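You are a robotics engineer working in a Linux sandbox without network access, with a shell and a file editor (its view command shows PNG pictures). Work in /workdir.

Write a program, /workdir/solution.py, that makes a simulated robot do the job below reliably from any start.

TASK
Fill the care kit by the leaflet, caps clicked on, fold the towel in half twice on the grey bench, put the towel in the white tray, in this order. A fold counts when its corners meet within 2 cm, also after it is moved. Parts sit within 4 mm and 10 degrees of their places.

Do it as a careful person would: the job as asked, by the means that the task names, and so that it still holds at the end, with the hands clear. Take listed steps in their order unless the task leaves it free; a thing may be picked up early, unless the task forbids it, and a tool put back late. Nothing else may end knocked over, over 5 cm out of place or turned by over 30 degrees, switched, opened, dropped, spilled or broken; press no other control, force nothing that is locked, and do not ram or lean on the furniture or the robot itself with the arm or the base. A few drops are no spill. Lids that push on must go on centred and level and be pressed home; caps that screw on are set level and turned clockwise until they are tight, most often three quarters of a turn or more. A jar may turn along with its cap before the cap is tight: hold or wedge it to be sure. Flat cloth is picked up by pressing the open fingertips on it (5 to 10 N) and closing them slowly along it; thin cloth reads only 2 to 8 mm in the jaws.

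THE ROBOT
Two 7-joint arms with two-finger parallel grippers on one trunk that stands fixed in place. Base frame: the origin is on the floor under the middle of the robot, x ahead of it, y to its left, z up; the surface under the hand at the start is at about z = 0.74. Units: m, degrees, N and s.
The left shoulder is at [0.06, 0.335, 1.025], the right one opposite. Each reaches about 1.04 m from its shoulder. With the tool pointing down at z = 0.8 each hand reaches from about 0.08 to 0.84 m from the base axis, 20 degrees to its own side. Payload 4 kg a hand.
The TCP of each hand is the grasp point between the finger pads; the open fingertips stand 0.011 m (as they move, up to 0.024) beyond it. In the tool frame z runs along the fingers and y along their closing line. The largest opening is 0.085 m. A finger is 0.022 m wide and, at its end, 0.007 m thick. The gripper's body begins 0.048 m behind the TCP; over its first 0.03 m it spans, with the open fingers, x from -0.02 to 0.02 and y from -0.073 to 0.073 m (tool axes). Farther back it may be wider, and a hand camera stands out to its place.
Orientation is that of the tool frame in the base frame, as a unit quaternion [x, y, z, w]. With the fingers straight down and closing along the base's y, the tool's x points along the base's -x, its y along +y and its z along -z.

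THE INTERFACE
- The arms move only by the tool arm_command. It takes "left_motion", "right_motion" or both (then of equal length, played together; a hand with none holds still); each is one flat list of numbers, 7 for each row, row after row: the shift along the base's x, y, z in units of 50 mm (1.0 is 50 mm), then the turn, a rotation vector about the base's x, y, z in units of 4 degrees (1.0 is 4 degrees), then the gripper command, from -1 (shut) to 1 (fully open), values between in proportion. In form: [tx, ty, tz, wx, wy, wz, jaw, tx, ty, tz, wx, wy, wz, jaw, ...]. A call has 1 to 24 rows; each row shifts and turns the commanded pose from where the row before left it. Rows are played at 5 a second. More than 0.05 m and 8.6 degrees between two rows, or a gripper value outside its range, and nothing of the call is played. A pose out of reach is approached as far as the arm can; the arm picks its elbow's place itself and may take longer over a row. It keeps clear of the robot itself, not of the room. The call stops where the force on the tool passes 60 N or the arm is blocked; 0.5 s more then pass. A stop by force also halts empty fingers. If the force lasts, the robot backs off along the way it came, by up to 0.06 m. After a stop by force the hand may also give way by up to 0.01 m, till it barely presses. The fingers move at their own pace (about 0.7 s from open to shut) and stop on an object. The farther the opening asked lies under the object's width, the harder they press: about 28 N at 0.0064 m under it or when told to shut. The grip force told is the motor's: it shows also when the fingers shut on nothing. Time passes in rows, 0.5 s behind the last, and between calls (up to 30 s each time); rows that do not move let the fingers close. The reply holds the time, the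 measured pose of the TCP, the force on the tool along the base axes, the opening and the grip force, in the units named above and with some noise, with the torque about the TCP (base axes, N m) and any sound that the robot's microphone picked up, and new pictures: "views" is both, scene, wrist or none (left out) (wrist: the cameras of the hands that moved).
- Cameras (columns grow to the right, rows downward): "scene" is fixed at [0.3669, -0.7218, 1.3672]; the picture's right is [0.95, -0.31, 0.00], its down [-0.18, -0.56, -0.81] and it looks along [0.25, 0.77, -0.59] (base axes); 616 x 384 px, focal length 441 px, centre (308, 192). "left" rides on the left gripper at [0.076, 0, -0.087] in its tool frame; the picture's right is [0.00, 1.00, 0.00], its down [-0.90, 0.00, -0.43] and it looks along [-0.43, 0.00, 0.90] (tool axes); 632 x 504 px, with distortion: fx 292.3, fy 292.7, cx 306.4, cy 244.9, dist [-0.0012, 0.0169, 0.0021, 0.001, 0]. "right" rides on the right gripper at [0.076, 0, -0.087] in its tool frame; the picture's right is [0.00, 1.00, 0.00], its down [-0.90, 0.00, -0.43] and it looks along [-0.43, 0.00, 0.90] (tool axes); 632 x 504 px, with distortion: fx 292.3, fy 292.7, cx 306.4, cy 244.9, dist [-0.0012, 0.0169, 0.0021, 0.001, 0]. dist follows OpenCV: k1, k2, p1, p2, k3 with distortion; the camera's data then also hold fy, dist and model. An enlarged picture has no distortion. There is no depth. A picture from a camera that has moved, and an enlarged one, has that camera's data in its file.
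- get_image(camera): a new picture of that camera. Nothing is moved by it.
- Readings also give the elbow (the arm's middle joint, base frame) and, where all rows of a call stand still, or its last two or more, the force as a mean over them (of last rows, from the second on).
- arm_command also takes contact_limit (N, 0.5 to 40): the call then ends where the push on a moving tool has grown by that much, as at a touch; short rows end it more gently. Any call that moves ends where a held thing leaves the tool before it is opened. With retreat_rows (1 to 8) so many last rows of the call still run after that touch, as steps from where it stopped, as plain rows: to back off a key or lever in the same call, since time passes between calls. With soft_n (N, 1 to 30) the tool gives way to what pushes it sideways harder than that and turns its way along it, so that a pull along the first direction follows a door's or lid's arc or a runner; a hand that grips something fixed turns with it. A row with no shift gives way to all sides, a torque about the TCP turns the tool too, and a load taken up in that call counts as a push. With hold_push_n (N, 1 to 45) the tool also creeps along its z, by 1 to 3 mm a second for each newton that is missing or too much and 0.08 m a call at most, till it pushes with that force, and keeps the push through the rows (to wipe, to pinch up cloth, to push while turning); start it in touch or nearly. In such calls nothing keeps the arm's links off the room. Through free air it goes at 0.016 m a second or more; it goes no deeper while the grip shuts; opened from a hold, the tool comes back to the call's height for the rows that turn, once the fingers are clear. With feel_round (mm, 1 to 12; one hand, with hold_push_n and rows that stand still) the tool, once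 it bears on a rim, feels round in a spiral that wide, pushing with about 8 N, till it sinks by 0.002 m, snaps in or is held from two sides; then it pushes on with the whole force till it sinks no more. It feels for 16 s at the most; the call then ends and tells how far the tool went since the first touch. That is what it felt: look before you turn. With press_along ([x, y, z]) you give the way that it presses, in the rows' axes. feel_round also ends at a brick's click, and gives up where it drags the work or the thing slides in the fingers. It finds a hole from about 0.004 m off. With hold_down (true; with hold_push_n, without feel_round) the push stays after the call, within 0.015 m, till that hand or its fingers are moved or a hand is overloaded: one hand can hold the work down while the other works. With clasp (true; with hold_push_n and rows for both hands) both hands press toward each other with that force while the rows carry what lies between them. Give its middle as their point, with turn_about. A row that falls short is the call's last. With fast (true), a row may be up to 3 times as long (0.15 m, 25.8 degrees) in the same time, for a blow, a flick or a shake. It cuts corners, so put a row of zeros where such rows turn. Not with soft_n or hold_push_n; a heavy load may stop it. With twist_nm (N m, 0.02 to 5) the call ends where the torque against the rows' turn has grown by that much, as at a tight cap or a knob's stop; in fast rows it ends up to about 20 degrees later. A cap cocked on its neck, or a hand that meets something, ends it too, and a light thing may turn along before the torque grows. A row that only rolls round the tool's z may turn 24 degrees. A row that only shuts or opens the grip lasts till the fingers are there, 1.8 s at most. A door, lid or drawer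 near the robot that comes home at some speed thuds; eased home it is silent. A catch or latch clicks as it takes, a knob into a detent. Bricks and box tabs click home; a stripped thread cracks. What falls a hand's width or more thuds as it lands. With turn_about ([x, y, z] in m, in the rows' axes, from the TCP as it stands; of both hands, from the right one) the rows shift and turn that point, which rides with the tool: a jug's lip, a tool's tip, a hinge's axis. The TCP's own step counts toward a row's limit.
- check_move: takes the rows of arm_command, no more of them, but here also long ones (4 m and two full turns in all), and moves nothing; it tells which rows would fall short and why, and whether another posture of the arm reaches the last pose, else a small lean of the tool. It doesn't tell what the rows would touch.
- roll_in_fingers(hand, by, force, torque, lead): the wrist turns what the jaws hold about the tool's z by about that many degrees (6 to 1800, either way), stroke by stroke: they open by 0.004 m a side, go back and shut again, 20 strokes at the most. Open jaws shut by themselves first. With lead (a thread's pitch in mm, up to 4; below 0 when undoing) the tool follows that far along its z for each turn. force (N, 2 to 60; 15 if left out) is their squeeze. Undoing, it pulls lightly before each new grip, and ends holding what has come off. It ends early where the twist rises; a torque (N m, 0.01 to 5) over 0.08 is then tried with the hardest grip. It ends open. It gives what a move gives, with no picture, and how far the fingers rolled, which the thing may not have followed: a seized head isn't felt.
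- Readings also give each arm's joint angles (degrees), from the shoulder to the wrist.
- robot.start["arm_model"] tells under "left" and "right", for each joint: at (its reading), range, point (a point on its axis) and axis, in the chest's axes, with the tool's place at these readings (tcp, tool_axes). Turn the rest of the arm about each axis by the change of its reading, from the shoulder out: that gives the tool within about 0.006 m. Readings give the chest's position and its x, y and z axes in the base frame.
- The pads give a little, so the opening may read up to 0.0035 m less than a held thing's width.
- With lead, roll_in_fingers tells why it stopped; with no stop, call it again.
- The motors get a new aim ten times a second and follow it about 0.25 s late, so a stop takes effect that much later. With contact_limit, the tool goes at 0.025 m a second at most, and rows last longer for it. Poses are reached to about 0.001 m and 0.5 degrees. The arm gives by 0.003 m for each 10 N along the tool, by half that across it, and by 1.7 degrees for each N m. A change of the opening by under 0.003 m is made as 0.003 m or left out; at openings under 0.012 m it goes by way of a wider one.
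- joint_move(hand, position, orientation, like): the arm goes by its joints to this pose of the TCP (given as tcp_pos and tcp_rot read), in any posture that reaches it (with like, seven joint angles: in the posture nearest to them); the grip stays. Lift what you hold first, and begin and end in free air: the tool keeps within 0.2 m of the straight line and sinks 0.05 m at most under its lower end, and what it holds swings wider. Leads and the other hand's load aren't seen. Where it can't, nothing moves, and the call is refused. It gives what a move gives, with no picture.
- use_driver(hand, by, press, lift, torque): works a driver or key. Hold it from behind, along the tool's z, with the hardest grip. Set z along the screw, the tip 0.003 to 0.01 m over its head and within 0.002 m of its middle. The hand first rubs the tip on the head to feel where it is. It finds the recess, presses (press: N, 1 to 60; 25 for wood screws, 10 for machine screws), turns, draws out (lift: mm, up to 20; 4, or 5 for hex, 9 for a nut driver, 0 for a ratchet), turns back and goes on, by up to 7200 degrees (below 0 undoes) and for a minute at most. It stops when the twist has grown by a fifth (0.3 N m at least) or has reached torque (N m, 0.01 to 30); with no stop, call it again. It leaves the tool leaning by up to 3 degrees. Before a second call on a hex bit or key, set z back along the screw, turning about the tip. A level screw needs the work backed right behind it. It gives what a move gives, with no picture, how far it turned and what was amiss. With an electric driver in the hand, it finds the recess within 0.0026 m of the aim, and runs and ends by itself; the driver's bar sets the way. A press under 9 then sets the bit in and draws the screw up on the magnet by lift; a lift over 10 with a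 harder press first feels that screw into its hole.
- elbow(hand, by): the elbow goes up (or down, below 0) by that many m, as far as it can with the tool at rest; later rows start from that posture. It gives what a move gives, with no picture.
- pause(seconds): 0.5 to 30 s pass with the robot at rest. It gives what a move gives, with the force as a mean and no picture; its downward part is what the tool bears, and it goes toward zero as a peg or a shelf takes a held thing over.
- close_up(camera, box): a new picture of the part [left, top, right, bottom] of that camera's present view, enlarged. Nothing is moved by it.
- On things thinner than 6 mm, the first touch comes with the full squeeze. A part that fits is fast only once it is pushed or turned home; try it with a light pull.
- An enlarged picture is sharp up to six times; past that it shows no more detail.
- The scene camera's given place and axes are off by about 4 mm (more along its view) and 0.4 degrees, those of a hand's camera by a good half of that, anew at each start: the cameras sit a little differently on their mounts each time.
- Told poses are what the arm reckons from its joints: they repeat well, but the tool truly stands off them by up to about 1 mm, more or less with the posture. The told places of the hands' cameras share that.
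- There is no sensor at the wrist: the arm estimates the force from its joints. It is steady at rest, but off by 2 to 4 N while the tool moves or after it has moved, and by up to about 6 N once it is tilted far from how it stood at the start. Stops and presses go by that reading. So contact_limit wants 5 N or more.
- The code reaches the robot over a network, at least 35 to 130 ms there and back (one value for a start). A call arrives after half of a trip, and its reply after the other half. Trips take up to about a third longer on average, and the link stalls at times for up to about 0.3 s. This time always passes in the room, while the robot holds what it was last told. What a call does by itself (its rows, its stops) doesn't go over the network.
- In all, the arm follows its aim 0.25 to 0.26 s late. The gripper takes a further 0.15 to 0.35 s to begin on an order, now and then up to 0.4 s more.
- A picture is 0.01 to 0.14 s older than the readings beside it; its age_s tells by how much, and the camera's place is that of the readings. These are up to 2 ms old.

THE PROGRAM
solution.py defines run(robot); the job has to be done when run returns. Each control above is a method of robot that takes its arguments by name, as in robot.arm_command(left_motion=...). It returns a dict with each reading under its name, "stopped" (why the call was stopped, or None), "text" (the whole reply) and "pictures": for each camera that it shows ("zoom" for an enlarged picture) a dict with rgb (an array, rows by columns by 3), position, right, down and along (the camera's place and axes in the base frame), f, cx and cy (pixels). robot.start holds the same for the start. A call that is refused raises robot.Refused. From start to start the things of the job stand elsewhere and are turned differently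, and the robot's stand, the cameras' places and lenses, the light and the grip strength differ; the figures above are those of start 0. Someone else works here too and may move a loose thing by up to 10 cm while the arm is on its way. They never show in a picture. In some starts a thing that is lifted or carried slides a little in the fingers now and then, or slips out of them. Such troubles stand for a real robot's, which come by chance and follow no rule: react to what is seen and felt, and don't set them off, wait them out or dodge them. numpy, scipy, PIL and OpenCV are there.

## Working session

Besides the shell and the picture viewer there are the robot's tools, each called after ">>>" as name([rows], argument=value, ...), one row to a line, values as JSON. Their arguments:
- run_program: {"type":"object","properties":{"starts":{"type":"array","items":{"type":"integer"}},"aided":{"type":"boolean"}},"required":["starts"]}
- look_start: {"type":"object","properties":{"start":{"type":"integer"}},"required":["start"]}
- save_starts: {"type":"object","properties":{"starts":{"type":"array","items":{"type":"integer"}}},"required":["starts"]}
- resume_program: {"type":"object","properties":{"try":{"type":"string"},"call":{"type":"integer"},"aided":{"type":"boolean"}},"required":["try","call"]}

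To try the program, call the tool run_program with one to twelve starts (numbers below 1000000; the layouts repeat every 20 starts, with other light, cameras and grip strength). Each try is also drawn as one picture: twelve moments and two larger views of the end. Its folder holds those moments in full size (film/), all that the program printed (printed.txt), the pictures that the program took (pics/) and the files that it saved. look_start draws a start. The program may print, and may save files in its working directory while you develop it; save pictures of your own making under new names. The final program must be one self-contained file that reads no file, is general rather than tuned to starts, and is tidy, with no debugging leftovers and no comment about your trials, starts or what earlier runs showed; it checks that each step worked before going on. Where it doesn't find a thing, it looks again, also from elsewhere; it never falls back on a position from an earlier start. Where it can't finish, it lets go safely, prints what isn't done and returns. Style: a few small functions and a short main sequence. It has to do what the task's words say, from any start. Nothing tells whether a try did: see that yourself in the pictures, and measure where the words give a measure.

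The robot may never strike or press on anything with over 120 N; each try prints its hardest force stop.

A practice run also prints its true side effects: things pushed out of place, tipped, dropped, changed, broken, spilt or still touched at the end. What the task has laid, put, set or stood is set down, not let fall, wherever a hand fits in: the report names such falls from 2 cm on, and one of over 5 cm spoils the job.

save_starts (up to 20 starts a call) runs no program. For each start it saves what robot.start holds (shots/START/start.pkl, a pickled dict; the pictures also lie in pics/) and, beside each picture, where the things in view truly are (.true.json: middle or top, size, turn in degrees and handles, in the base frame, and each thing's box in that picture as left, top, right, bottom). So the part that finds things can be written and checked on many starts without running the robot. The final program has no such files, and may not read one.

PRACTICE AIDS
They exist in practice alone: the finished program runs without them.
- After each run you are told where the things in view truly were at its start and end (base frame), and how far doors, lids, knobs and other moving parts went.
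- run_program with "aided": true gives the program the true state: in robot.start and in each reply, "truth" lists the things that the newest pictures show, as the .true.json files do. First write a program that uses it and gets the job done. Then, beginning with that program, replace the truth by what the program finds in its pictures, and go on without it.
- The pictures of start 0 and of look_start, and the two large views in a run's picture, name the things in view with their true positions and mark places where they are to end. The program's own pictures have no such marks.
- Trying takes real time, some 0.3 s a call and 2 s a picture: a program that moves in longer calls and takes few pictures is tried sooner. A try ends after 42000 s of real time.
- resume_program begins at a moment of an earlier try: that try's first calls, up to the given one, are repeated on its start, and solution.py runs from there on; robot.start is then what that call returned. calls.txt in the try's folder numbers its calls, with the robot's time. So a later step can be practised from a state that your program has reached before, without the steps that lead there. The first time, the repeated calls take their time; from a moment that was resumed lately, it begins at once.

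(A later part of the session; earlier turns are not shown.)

```bash
cd /workdir && cat src/c_towel.py
```

```text
# ---------------------------------------------------------------- the towel

TOWEL_SIDE = 0.297
PLY = 0.0012
INSET = 0.018
PRESS = 9.0
GAP = 0.003
BITE = 0.044
OVERHANG = 0.030
X, Y = np.eye(2)


class Spoilt(Exception):
    """The towel is not held or does not lie as it should."""


def towel_mask(picture):
    """The orange patches of a picture with their paler sheen, but without the wooden floor."""
    rgb = balanced(picture)
    warm = np.log(rgb[..., 0] / rgb[..., 2])
    core = cv2.erode((warm > 0.85).astype(np.uint8), np.ones((3, 3))) > 0
    mask = core.copy()
    for level in (0.7, 0.55, 0.42, 0.3):
        labels, count = ndimage.label(warm > level)
        sizes = np.bincount(labels.ravel())
        share = np.bincount(labels[mask], minlength=count + 1) / np.maximum(sizes, 1)
        share[0] = 0.0
        mask |= share[labels] > (0.2 if level > 0.6 else 0.65)
    return mask.astype(np.float32)


def outline(plan, mask):
    """The outline of the largest patch, counter-clockwise, one point a millimetre, and its area."""
    contours, _ = cv2.findContours((mask > 0.5).astype(np.uint8), cv2.RETR_EXTERNAL, cv2.CHAIN_APPROX_NONE)
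    if not contours:
        return None, 0.0
    points = plan.place(max(contours, key=cv2.contourArea)[:, 0, ::-1])
    area = 0.5 * np.sum(points[:, 0] * np.roll(points[:, 1], -1) - points[:, 1] * np.roll(points[:, 0], -1))
    points = ndimage.gaussian_filter1d(points[::1 if area > 0 else -1], 1.5, axis=0, mode="wrap")
    points = np.vstack([points, points[:1]])
    run = np.r_[0, np.cumsum(np.linalg.norm(np.diff(points, axis=0), axis=1))]
    even = np.arange(0, max(run[-1], 0.002), 0.001)
    return np.stack([np.interp(even, run, points[:, k]) for k in (0, 1)], axis=1), abs(area)


def line_through(points):
    """A point and the direction of the best line, and the points' scatter about it."""
    middle = points.mean(axis=0)
    direction = np.linalg.svd(points - middle, full_matrices=False)[2][0]
    direction *= np.sign(direction @ (points[-1] - points[0])) or 1.0
    return middle, direction, np.std((points - middle) @ across(direction))


def crossing(p, u, q, v):
    return p + u * ((q - p) @ across(v)) / (u @ across(v))


class Tip:
    """A convex bend of the outline, with how much it looks like a corner of the towel."""

    def __init__(self, points, index):
        self.index = index
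        before = line_through(stretch_of(points, index - 45, 40))
        after = line_through(stretch_of(points, index + 6, 40))
        self.angle = 180.0 - wrap(bearing(after[1]) - bearing(before[1]))
        self.inward = unit(across(before[1]) + across(after[1]))
        self.place = points[index]
        self.quality = 0.0
        if 50 < self.angle < 135:
            apex = crossing(*before[:2], *after[:2])
            gap = np.linalg.norm(apex - points[index])
            self.quality = np.exp(-0.5 * (((self.angle - 90) / 14) ** 2 + (max(gap - 0.003, 0) / 0.004) ** 2
                                          + (max(before[2], after[2]) / 0.0015) ** 2))
            if gap < 0.006:
                self.place = apex


def tips(points):
    if points is None or len(points) < 100:
        return []
    ahead, behind = np.roll(points, -16, axis=0) - points, points - np.roll(points, 16, axis=0)
    turn = np.degrees(np.arctan2(behind[:, 0] * ahead[:, 1] - behind[:, 1] * ahead[:, 0], (ahead * behind).sum(axis=1)))
    peaks = (turn == ndimage.maximum_filter1d(turn, 31, mode="wrap")) & (turn > 28)
    return [Tip(points, int(i)) for i in np.flatnonzero(peaks)]


def stretch_of(points, first, count):
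    """So many points of the outline from the first on, backward if the count is negative."""
    return points.take(range(first, first + count, np.sign(count)), axis=0, mode="wrap")


def bulge(points):
    """How far a stretch of the outline strays from its chord."""
    return np.abs((points - points[0]) @ across(unit(points[-1] - points[0]))).max()


def grips(points, found, combed):
    """Pairs of tips to lift the towel by, each with its worth; from the first to the second the towel is on the left.
    A whole edge is best. A corner and a point of one of its edges bring a whole edge out; once the towel is combed,
    its nearest tip is a corner. A heap is taken by its longest, sharpest lobes."""
    middle, area = points.mean(axis=0), cv2.contourArea(points.astype(np.float32))
    for a in found:
        for b in found:
            run, span = (b.index - a.index) % len(points), np.linalg.norm(b.place - a.place)
            if 0.25 < span < 0.325 and run < 350 and bulge(stretch_of(points, a.index, run)) < 0.025 and area > 0.05 \
                    and max(abs(a.angle - 90), abs(b.angle - 90)) < 28 and max(a.quality, b.quality) > 0.3:
                yield 3 + a.quality + b.quality - abs(span - TOWEL_SIDE) / 0.04, a, b
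            elif 0.08 < span and run < len(points) / 2:
                lobes = sum(min(np.linalg.norm(t.place - middle), 0.13) - max(t.angle, 45) / 1000 for t in (a, b))
                yield 10 * lobes - 5 * span - 0.6, a, b
        trailing = combed and a.angle < 115 and a.place[0] < points[:, 0].min() + 0.005
        for way in (1, -1) * int(trailing or a.quality > 0.35):
            arm = next((n for n in range(60, 260, 5) if bulge(stretch_of(points, a.index, way * n)) > 0.004 + 3e-5 * n), 260)
            if arm > 125 or trailing:
                b = Tip(points, (a.index + way * np.clip(arm - 20, 115, 210)) % len(points))
                b.inward, b.quality = 0.707 * across(way * unit(b.place - a.place)), 0.0
                yield (1 + 0.5 * max(a.quality, trailing) + arm / 400 + 0.15 * (b.place[1] > a.place[1]), *(a, b)[::way])


def ranked(points, found, combed):
    """The grips with their worth, the best first. The near edge, which was combed last, is the likeliest to be clean."""
    options = []
    for worth, a, b in grips(points, found, combed):
        for grip in (Grip(a, b, 1.0), Grip(b, a, -1.0)):
            _, angle, _, inward = grip.line()
            options += [(worth + 0.3 * inward[0] * (worth > 1) - 0.02 * abs(angle - 90) / 90, grip)] * int(abs(angle - 90) < 115)
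    return sorted(options, key=lambda option: -option[0])


def quad(points):
    """The outline's outermost points toward its four corners: near left, near right, far left, far right."""
    turn = cv2.minAreaRect((points * 1000).astype(np.float32))[2]
    ahead = heading((turn + 45) % 90 - 45)
    return np.array([points[np.argmax(points @ (x * ahead + y * across(ahead)))] for x in (-1, 1) for y in (1, -1)])


def touch_pose(xy, up, yaw, lean, opening):
    """The pose with the lowest edge of the fingertips up above the bench at xy."""
    p = pose(at_height(xy, BENCH_Z + up), yaw, lean, opening)
    return changed(p, 0.008 * np.sin(np.radians(np.linalg.norm(lean))) * UP - finger_length(opening) * rotation(p).apply(UP))


def tip_pose(tip, yaw, lean, opening=0.0):
    """The pose that has the point between the fingertips at tip."""
    p = pose(tip, yaw, lean, opening)
    return changed(p, -finger_length(opening) * rotation(p).apply(UP))


class Grip:
    """A tip for each hand. The towel lies to the right of the line from the right hand to the left one, if the way is 1."""

    def __init__(self, left, right, way):
        self.ends, self.way = {"left": left, "right": right}, way

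    def line(self, flap=-GAP, inset=INSET, bite=BITE):
        """Centre, angle and span of two pinches whose outer fingers have flap of the towel before them,
        and the direction into the towel."""
        left, right = [t.place + 1.414 * inset * t.inward for t in self.ends.values()]
        inward = -self.way * across(unit(left - right))
        return (left + right) / 2 + inward * (bite / 2 + flap - inset), 90 + wrap(bearing(left - right) - 90), np.linalg.norm(left - right), inward


class Hold:
    """One or both hands on a line of the towel. The line's angle is the bearing from the right hand to the left."""

    def __init__(self, hands, centre, angle, span, end_centre, end_angle):
        self.hands, self.span = hands, span
        self.turn, self.room = {}, 0.155
        for hand in hands:
            ends = [(a, easy_yaw(hand, self.point(hand, c, a))) for c, a in ((centre, angle), (end_centre, end_angle))]
            twist = {turn: max(abs(a + turn - easy) for a, easy in ends) for turn in range(-360, 541, 180)}
            outward = [turn for turn in twist if (turn % 360 == 180) == (hand == "left") and twist[turn] < 140]
            self.turn[hand] = min(outward or twist, key=twist.get)
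            self.room = self.room if outward else 0.22

    def point(self, hand, centre, angle):
        return centre + SIDE[hand] * self.span / 2 * heading(angle)

    def poses(self, centre, angle, up, opening=0.0, tilt=(0.0, 0.0)):
        """The hands lean apart as they need room, and as the arms' reach needs; open fingertips stay level."""
        apart = np.clip((self.room - self.span) * 160, 0, 18) * (len(self.hands) - 1)
        poses = {}
        for hand in self.hands:
            xy, yaw, axis = self.point(hand, centre, angle), angle + self.turn[hand], heading(angle)
            away = unit(xy - SHOULDER[hand][:2])
            p = touch_pose(xy, up, yaw, tilt - SIDE[hand] * apart * axis, opening)
            p = within_reach(hand, p, axis * np.sign(axis @ away) if opening else away)
            poses[hand] = touch_pose(xy, up, yaw, p[4:6], opening)
        return poses


class Towel:
    def __init__(self, arms, front, left):
        self.arms, self.front, self.left = arms, front, left
        self.spot = np.array([np.clip(0.36, front + 0.035, front + 0.075) + TOWEL_SIDE / 2, left - 0.185])

    def note(self, tag):
        pass

    def look(self, centre, room=0.0):
        """Outline and area of the towel, seen from above with the left hand's camera."""
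        arms = self.arms
        yaw = min((180, 270), key=lambda y: abs(y - arms.pose["left"][3]))
        goal = within_reach("left", view_pose("left", at_height(centre, BENCH_Z), 0.45, yaw, 9, 16.5))
        aside = pose([0.48, min(centre[1] - 0.38, -0.25) - room, BENCH_Z + 0.28], 205)
        arms.move({"left": goal, "right": aside}, step=0.05, rest=1, views="wrist")
        reply = arms.reply
        arms.untwist("right", aside)
        arms.untwist("left", goal)
        if arms.reply is not reply:
            arms.move({"left": goal, "right": aside}, rest=1, views="wrist")
        picture = arms.reply["pictures"]["left"]
        plan = Plan(centre, 0.35, 0.001, BENCH_Z + 0.004)
        return outline(plan, plan.draw(picture, towel_mask(picture)))

    def outline_near(self, hand, place):
        """The outline round a place in that hand's newest picture."""
        picture = self.arms.reply["pictures"][hand]
        plan = Plan(place, 0.16, 0.001, BENCH_Z + 0.006)
        return outline(plan, plan.draw(picture, towel_mask(picture)))[0]

    def tip_near(self, hand, place, inward, reach):
        """The outermost tip near a place in that hand's newest picture, or None."""
        found = [t for t in tips(self.outline_near(hand, place)) if t.inward @ inward > 0.7 and np.linalg.norm(t.place - place) < reach]
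        print("   corner", hand, [((t.place * 1000).round().tolist(), round(t.angle), round(float(t.quality), 2)) for t in found])
        return min(found, key=lambda t: t.place @ inward, default=None)

    def approach(self, hold, centre, angle, bite):
        """The way to just above a pinch."""
        poses = hold.poses(centre, angle, 0.1, bite)
        apart = {h: 0.03 * SIDE[h] * at_height(heading(angle), 0.0) * (len(poses) - 1) for h in poses}
        return {h: within_reach(h, changed(p, 0.08 * UP + apart[h])) for h, p in poses.items()}, poses

    def sweep(self, poses, opening, shift):
        """Work the fingers slowly to an opening while their tips keep their height and the hands shift."""
        paths = {}
        for h, p in poses.items():
            steps = int(abs(opening - p[6]) / 0.007) + 1
            shares = np.clip(np.arange(-1, steps + 2) / steps, 0, 1)
            gaps = p[6] + shares * (opening - p[6])
            sway = 0.0006 * rotation(p).apply([1.0, 0.0, 0.0])
            paths[h] = [changed(p, at_height(shift * shares[k], finger_length(gaps[k]) - finger_length(p[6])) + sway * (k % 2), opening=gaps[k + 1])
                        for k in range(steps + 2)]
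        if self.arms.play(paths):
            self.arms.move({h: path[-1] for h, path in paths.items()}, rest=2)

    def press(self, poses, force):
        """Set the fingertips down. Returns the poses in which they press with that force."""
        arms = self.arms
        arms.move({h: changed(p, 0.025 * UP) for h, p in poses.items()}, step=0.025, rest=2)
        free = {h: arms.force(h)[2] for h in poses}
        poses = {h: changed(p, -(0.001 + 0.0003 * force) * UP) for h, p in poses.items()}
        arms.move({h: changed(p, 0.012 * UP) for h, p in poses.items()}, poses, step=0.02, rest=2)
        self.note("down")
        return {h: changed(p, np.clip((arms.force(h)[2] - free[h] - force) * 0.0003, -0.003, 0.006) * UP) for h, p in poses.items()}

    def pinch(self, hold, centre, angle, inward, bite, layers):
        """Press the open fingertips down at centre, the outer and the inner one on so many layers, and shut them.
        The finger on the inward side keeps its place."""
        tilt = inward * np.degrees((layers[1] - layers[0]) * PLY / (bite + 0.007))
        self.sweep(self.press(hold.poses(centre, angle, np.mean(layers) * PLY, bite, tilt), PRESS), 0.0, inward * bite / 2)
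        self.note("shut")

    def glide(self, *goals, speed=0.02, rest=0, **options):
        """Move through the goals with a gentle start and stop, so that the towel does not swing."""
        hands = list(goals[0])
        nodes = np.array([[self.arms.pose[h] for h in hands]] + [[goal[h] for h in hands] for goal in goals])
        spans = np.abs(np.diff(nodes, axis=0))
        cost = np.maximum(np.linalg.norm(spans[..., :3], axis=-1) / speed,
                          (spans[..., 3] + np.linalg.norm(spans[..., 4:6], axis=-1)) / 8).max(axis=1)
        run = np.r_[0, np.cumsum(cost + 1e-6)]
        pace = np.r_[np.convolve(np.ones(int(np.ceil(run[-1]))), np.ones(4) / 4), np.zeros(rest)]
        reached = np.cumsum(pace) / pace.sum() * run[-1]
        return self.arms.play({h: [np.array([np.interp(r, run, column) for column in nodes[:, k].T]) for r in reached]
                               for k, h in enumerate(hands)}, **options)

    def gripping(self, hands=HANDS):
        return min(self.arms.width(h) for h in hands) > 0.0008

    def carry(self, *goals, **options):
        """Glide with the towel in every hand that moves."""
        why = self.glide(*goals, **options)
        if why or not self.gripping(goals[0]):
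            raise Spoilt(why or "the towel is not in the fingers")

    def let_go(self, hands, opening):
        arms = self.arms
        self.note("laid")
        arms.move({h: changed(arms.pose[h], opening=opening) for h in hands}, rest=1)
        arms.move({h: changed(arms.pose[h], 0.03 * UP) for h in hands},
                  {h: within_reach(h, changed(arms.pose[h], 0.09 * UP)) for h in hands}, step=0.025, rest=1, views="wrist")
        self.note("open")

    def put_down(self):
        """Lay whatever the hands still hold down on the bench, and go up."""
        arms = self.arms
        held = [h for h in HANDS if arms.pose[h][6] == 0.0]
        if held:
            inward = max(self.front + 0.15 - min(arms.pose[h][0] for h in held), 0.0) * (arms.pose[held[0]][2] > BENCH_Z + 0.15)
            arms.move(*[{h: within_reach(h, changed(arms.pose[h], (inward, 0.0, 0.0), z=z)) for h in held}
                        for z in (None, BENCH_Z + 0.05)], step=0.025)
            self.let_go(held, 0.05)

    def over(self, hold, x, up):
        """The hands side by side at x, the right one over the right side of the spot."""
        y = self.spot[1] - 0.4 * max(0.26 - hold.span, 0.0)
        return hold.poses(np.array([x, y]), 90, up, tilt=X * np.clip((x - 0.26) * 200, -20, 0))

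    def raised(self, hold, centre, angle):
        """The way up from a pinch to where the towel hangs free."""
        top = np.array([self.front + 0.08, self.spot[1]])
        return [hold.poses(centre + share * (top - centre), angle + share * (90 - angle), up)
                for share, up in ((0.3, 0.16), (0.65, 0.26))] + [self.over(hold, top[0], 0.30)]

    def choose_grip(self, points, combed, skip):
        """The best pair of tips that the hands can take and lay out, after skipping so many."""
        found = [t for t in tips(points) if t.place[0] > self.front + 0.003 and t.place[1] < self.left - 0.003]
        print([((t.place * 1000).round().tolist(), round(t.angle), round(float(t.quality), 2)) for t in found if t.angle < 125])
        usable = []
        for worth, grip in ranked(points, found, combed)[:12]:
            centre, angle, span, _ = grip.line()
            hold = Hold(HANDS, centre, angle, span, self.spot, 90)
            ok = self.arms.reaches(*self.approach(hold, centre, angle, BITE), hold.poses(centre, angle, 0.0, BITE), *self.raised(hold, centre, angle))
            print("option", round(worth, 2), (centre * 1000).round().tolist(), round(angle), round(span, 3), hold.turn, ok)
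            usable += [(worth, grip, hold)] * ok
            if len(usable) > skip:
                break
        if not usable:
            raise Failed("the towel shows no edge that the hands can take")
        return usable[-1]

    def lay_out(self, grip, hold, flap=-GAP, inset=INSET, bite=BITE):
        """Lift the towel by two tips, pull it taut between them, and draw it onto the bench over the front edge."""
        arms = self.arms
        arms.move(*self.approach(hold, *grip.line(flap, inset, bite)[:2], bite), step=0.05, rest=2, views="wrist")
        grip.ends = {h: t.quality > 0.1 and self.tip_near(h, t.place, t.inward, 0.015) or t for h, t in grip.ends.items()}
        centre, angle, hold.span, inward = grip.line(flap, inset, bite)
        self.pinch(hold, centre, angle, inward, bite, (flap > 0, 1))
        hold.span -= 0.008
        self.carry(hold.poses(centre + inward * bite / 2, angle, 0.04), speed=0.02)
        self.carry(*self.raised(hold, centre, angle), speed=0.04)
        self.note("lifted")
        hold.span += 0.12
        arms.move(self.over(hold, self.front + 0.08, 0.30), step=0.005, contact_limit=5)
        left, right = [p[:3] + finger_length(0.0) * rotation(p).apply(UP) for p in arms.pose.values()]
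        hold.span = np.linalg.norm(left - right) - 0.005
        print("span", round(hold.span, 3))
        self.carry(self.over(hold, self.front + 0.06, 0.30))
        end = self.spot[0] + TOWEL_SIDE / 2 - bite - flap
        why = self.glide(*[self.over(hold, self.front + x, up) for x, up in ((-0.035, 0.28), (-0.035, 0.19 - max(flap, 0.0)), (0.12, 0.09))],
                         self.over(hold, end - 0.015, 0.05), rest=1)
        if why or not self.gripping():
            raise Spoilt(why or "the towel is not in the fingers")

    def leave_flat(self, hold):
        """Lay the edge that the hands hold down ahead, and let go."""
        self.glide(self.over(hold, self.arms.pose["left"][0] + 0.02, 0.005), rest=1)
        self.let_go(HANDS, 0.06)

    def first_fold(self, hold, flap, inset, bite, force):
        """Lay the far edge, which the hands hold, onto the near one, and undo the pinches the way they were made.
        Returns the near corners, or None if the towel is not open."""
        arms = self.arms
        far = {h: (p[:3] + finger_length(0.0) * rotation(p).apply(UP))[:2] for h, p in arms.pose.items()}
        near = {h: far[h] + (flap + bite + 0.012 - TOWEL_SIDE) * X + SIDE[h] * inset * Y for h in HANDS}
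        widest = hold.span + 0.003

        def landing(back=0.0, up=0.0):
            line = near["left"] - near["right"]
            hold.span = min(np.linalg.norm(line) - 2 * inset, widest)
            inward = -across(unit(line))
            return hold.poses((near["left"] + near["right"]) / 2 + (flap + bite + back) * inward, bearing(line), up), inward

        def arc(turns):
            radius = TOWEL_SIDE / 2 - flap - bite
            return [landing(radius * (1 + heading(turn)[0]), 0.008 + 0.85 * radius * heading(turn)[1])[0] for turn in turns]

        for turns, reach in ((range(45, 91, 15), 0.04), (range(105, 171, 15), 0.03)):
            self.carry(*arc(turns), rest=1, views="wrist")
            self.note("arc")
            seen = {h: self.tip_near(h, near[h], unit(X - SIDE[h] * Y), reach) for h in HANDS}
            if None in seen.values():
                self.carry(*arc(range(turns[-1] - 15, 44, -15)), self.over(hold, far["left"][0], 0.05))
                return None
            print("moved", [((seen[h].place - near[h]) * 1000).round().tolist() for h in HANDS])
            near = {h: tip.place for h, tip in seen.items()}
        poses, inward = landing(up=2 * PLY)
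        self.sweep(self.press(poses, force), bite + 0.002, -inward * bite / 2)
        self.note("undone")
        arms.move(*[{h: changed(arms.pose[h], up * UP) for h in HANDS} for up in (0.02, 0.08)], step=0.02, rest=1, views="wrist")
        self.note("open")
        return near

    def spread_and_fold(self, centre, flap, inset, bite, force):
        """Lay the towel out till it lies open, and fold it once. Returns the near corners."""
        best, stalled, combed = 0.0, 0, False
        for _ in range(3):
            points, area = self.look(centre)
            self.note(f"look area {area:.4f}")
            centre, best, stalled = self.spot, max(best, area), 0 if area > best + 0.003 or area > 0.078 else stalled + 1
            worth, grip, hold = self.choose_grip(points, combed, stalled // 2 % 2)
            try:
                self.lay_out(grip, hold, *(flap, inset, bite) * int(worth > 3))
                self.note("drawn")
                near = worth > 3 and hold.span > 0.25 and self.first_fold(hold, flap, inset, bite, force)
                if near:
                    return near
                self.leave_flat(hold)
                combed = True
            except Spoilt as trouble:
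                print("SPOILT", trouble)
                self.put_down()
                combed = False
        raise Failed("the towel could not be spread out")

    def slide(self, hand, source, target, yaw, turn, layers):
        """Push the folded towel along the bench with the open fingertips."""
        arms = self.arms
        start, end = [within_reach(hand, touch_pose(xy, layers * PLY - 0.002, y, (0.0, 0.0), OPEN)) for xy, y in ((source, yaw), (target, yaw + turn))]
        arms.go(hand, changed(start, 0.1 * UP), changed(start, 0.035 * UP), step=0.05, rest=2)
        free = arms.force(hand)[2]
        arms.go(hand, changed(start, 0.012 * UP), start, step=0.02, rest=2)
        rise = np.clip((arms.force(hand)[2] - free - 6.0) * 0.0003, -0.003, 0.006) * UP
        self.glide({hand: changed(start, rise)}, {hand: changed(end, rise)}, speed=0.015)
        self.note("slid")
        arms.go(hand, changed(end, 0.02 * UP), changed(end, 0.08 * UP), step=0.03)

    def take_overhang(self, x):
        """Grip what hangs over the bench's left edge by its faces. Returns where the fingertips are."""
        edge, lean, opening = np.array([x, self.left]), -45 * Y, 0.062
        lower = np.array([0.0, 1.0, -1.0]) * opening / 2 * np.sqrt(0.5)

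        def under(out, up):
            return tip_pose(at_height(edge + out * Y, BENCH_Z + up) - lower, 180, lean, opening)

        self.arms.go("left", under(0.08, 0.12), under(0.08, 0.05), under(0.06, -0.03), under(0.03, -0.03), step=0.04)
        self.arms.go("left", under(0.008, -0.03), under(0.007, 0.004), step=0.01)
        self.arms.go("left", tip_pose(at_height(edge - 0.002 * Y, BENCH_Z + 0.02), 180, lean), rest=4)
        self.note("gripped")
        return edge

    def second_fold(self, inset=0.045, tilt=35, landing=0.024, up=0.018, power=2.0):
        """Push the left end over the bench's edge, grip it there and lay it onto the right end."""
        arms = self.arms
        corners = quad(self.look(self.spot - 0.075 * X)[0])
        self.note("FOLD1")
        turn = bearing(corners[0] - corners[1]) - 90
        source = corners[0] + 0.072 * heading(turn) - 0.055 * heading(turn + 90)
        target = np.array([source[0], self.left + OVERHANG - 0.055])
        self.slide("left", source, target, 270 + turn, -turn, 2)
        corners = quad(self.look(target - 0.08 * Y, 0.3)[0])
        self.note("overhang")
        print("quad", (corners * 1000).round().tolist())
        start = self.take_overhang(corners[0][0] + inset)
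        turned = bearing(corners[3] - corners[1])
        goal = corners[1] + inset * heading(turned) + landing * heading(turned + 90)
        way = []
        for turn in range(15, 181, 15):
            ahead, rise = np.sign(heading(turn)) * np.abs(heading(turn)) ** (2 / power if turn > 90 else 1)
            tip = at_height(start + (goal - start) * (1 - ahead) / 2, BENCH_Z + up + (0.45 * np.linalg.norm(goal - start) - up) * rise)
            way.append({"left": tip_pose(tip, 180 + turned * turn / 180, np.interp(turn, [45, 135], [-45, tilt]) * heading(90 + turned * turn / 180))})
        self.carry(*way, rest=1, views="wrist")
        self.note("over")
        p = changed(arms.pose["left"], opening=0.018)
        back = changed(p, -0.04 * rotation(p).apply(UP))
        arms.go("left", p)
        arms.go("left", back, changed(back, 0.06 * UP), step=0.015, rest=1, views="wrist")
        self.note("off")
        return corners[1]
```

```bash
cd /workdir && cat exp_towel6.py && cat dev.py && cat build.sh
```

```text
import sys; sys.path.insert(0,'/workdir')
import sol, dev, json
from sol import *
dev.install(sol)
def inspect(tw,hand,corner,out,tag):
    arms=tw.arms
    yaw=bearing(-out); e=easy_yaw(hand,corner); yaw=e+wrap(yaw-e)
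    if abs(yaw-e)>140: yaw=e+np.sign(yaw-e)*140
    p=within_reach(hand,view_pose(hand,at_height(corner-out*0.015,BENCH_Z+0.005),0.2,yaw,0,14))
    arms.go(hand,p,step=0.05,rest=1,views='wrist'); shot(tw,hand,corner,out,tag)
def shot(tw,hand,corner,out,tag):
    arms=tw.arms; pic=dev.PICS[hand]
    u,v=project(pic,at_height(corner-out*0.015,BENCH_Z+0.005)); u=np.clip(u,100,532); v=np.clip(v,80,424)
    arms.picture(hand,[u-100,v-80,u+100,v+80]); dev.snap(arms,tag,hand,corner,out)
def run(robot):
    arms=Arms(robot); s=dev.start_no(); dev.watch(robot,arms); dev.count_pics(robot)
    bx,by=dev.BENCH[s%20]; no=STARTS.index(s) if s in STARTS else 0
    tw=Towel(arms,bx-0.396,by+0.6425); centre=dev.truth(robot.start,'towel')['centre'][:2]
    try:
        v=([0.010,0.016,0.024][no%3],0.011,[0.044,0.032][no//3%2],[8.0,4.0][no//6%2])
        dev.log('CYCLE',v)
        near=tw.spread_and_fold(centre,*v); centre=tw.spot
        for h in HANDS: shot(tw,h,near[h],unit([-1,SIDE[h]]),'f1')
        k=no%2
        P=tw.second_fold(*[(0.035,35,0.024,0.018,2.0),(0.025,35,0.024,0.018,1.5)][k]); dev.log('F2 variant',k)
        c=quad(tw.look(P+[0.07,0.07])[0]); tw.note('FOLD2'); dev.log('quad',(c*1000).round().tolist())
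    except Spoilt as e: dev.log('SPOILT',e); tw.put_down()
    except Failed as e: dev.log('FAILED',e); return
    except robot.Refused as e: dev.log('REFUSED',e); return
STARTS=[0,1,2,5,6,7,8,10,11,13,18,19]
import time, json, glob, os, sys, numpy as np, cv2
T0=time.time()
LOG=open('log.txt','a') if 'runs/' in os.getcwd() else sys.stdout
def log(*a):
    print(*a,file=LOG,flush=True)
def truth(r,name,key='centre'):
    for x in r.get('truth') or []:
        if x['name']==name and key in x: return x
def note(self,tag):
    r=self.arms.reply; t=truth(r,'towel')
    log(f"{tag:10s} t{r['t']:.1f} real{time.time()-T0:.0f} stop={str(r['stopped'])[:40]}",*[f"|{h[0]} {np.round(r[h+'_tcp_pos'],3).tolist()} F{r[h+'_force']} w{r[h+'_gripper_width']*1000:.1f}" for h in('left','right')])
    if t: log('     ',(np.array(t['own_corners'])*1000-[0,0,740]).round().astype(int).tolist(),t['lies_open'],t['top_z'])
def loadpic(f):
    d=json.load(open(f[:-4]+'.json')); d={k:(np.array(v) if isinstance(v,list) else v) for k,v in d.items()}
    d['rgb']=cv2.imread(f)[:,:,::-1].copy(); return d
def start_no():
    return int(os.getcwd().split('start')[-1])
BENCH={0:(.748,-.236),1:(.648,-.286),2:(.698,-.336),3:(.748,-.386),4:(.698,-.286),5:(.598,-.336),6:(.748,-.186),7:(.798,-.386),8:(.598,-.336),9:(.748,-.236),10:(.598,-.386),11:(.598,-.386),12:(.598,-.336),13:(.698,-.336),14:(.698,-.286),15:(.648,-.336),16:(.748,-.336),17:(.748,-.236),18:(.648,-.186),19:(.648,-.286)}
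def install(sol):
    sol.print=log
    if hasattr(sol,'Towel'): sol.Towel.note=note
    if hasattr(sol,'Kit'): sol.Kit.note=kitnote
    play=sol.Arms.play
    def p(self,paths,**o):
        why=play(self,paths,**o)
        if why and 'as was asked' not in why:
            log('!!',why,{h:np.round(v[-1],3).tolist() for h,v in paths.items()}); (lambda *a: None)('!!',[l for l in self.reply['text'].split('\n') if not any(k in l for k in('chest','torque','elbow:','grip','tcp_rot'))])
        return why
    sol.Arms.play=p
def watch(robot,arms):
    """log every call with a sound, and things that moved while not held (aided only)"""
    TR={t['name']:t for t in robot.start.get('truth') or [] if 'centre' in t}; HELD={}
    cmd=robot.arm_command; JL=open('joints.jsonl','a')
    def arm_command(**k):
        r=cmd(**k)
        JL.write(json.dumps({'t':r['t'],'stop':r['stopped'],'opt':{a:b for a,b in k.items() if 'motion' not in a},'rows':max(len(v) for a,v in k.items() if 'motion' in a)//7,**{h:{'p':r[h+'_tcp_pos'],'q':r[h+'_tcp_rot'],'j':r[h+'_joint angles'],'e':r[h+'_elbow'],'f':r[h+'_force'],'w':r[h+'_gripper_width']} for h in('left','right') if h+'_motion' in k},'text':r['text'].split('\n')[:2]})+'\n'); JL.flush()
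        snd=[l for l in r['text'].split('\n') if 'heard' in l]
        if snd: log('   ',snd,r['t'])
        for t in r.get('truth') or []:
            if 'centre' not in t or t['name']=='towel': continue
            old=TR.get(t['name']); TR[t['name']]=t; n=t['name']
            rel=np.subtract(t['centre'],r['right_tcp_pos'])
            if np.linalg.norm(rel[:2])<0.012 and r['right_grip_force']>8: TR[n]=None
            elif old and np.linalg.norm(np.subtract(old['centre'],t['centre']))>0.003: log('  MOVED',n,old['centre'],t['centre'],old['yaw'],t['yaw'],t['tilt'],'t',r['t'],'tcp',r['right_tcp_pos'])
        return r
    robot.arm_command=arm_command

def kitnote(self,part,shift):
    import kd,sol
    r=self.arms.reply; a=truth(r,kd.NAMES[part.name])
    if not a: return
    if part.onto: b=np.array(truth(r,kd.NAMES[part.onto])['centre'][:2])
    else: return log('  true tilt',a['tilt'])
    R=sol.rotation(self.arms.pose['right']).inv()
    log('  aimerr',(R.apply(sol.at_height(shift[:2]-(b-a['centre'][:2]),0.))*1000).round(1)[:2].tolist(),a['tilt'])

PICS={}
def count_pics(robot):
    """keep the newest truth, so that pictures can be paired with it"""
    for name in('arm_command','get_image','close_up'):
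        def wrap(f):
            def g(**k):
                r=f(**k)
                if r.get('pictures'): PICS.update(r['pictures']); PICS['truth']=truth(r,'towel') or PICS.get('truth')
                return r
            return g
        setattr(robot,name,wrap(getattr(robot,name)))
def snap(arms,tag,hand,corner,out):
    import pickle
    n=len(glob.glob('snap_*.pkl'))
    pickle.dump(dict(tag=tag,hand=hand,corner=corner,out=out,wide=PICS[hand],zoom=PICS['zoom'],truth=truth(arms.reply,'towel')),open(f'snap_{n:02d}.pkl','wb'))
#!/bin/sh
cd /workdir; cat src/[a-z]_*.py > sol.py
```

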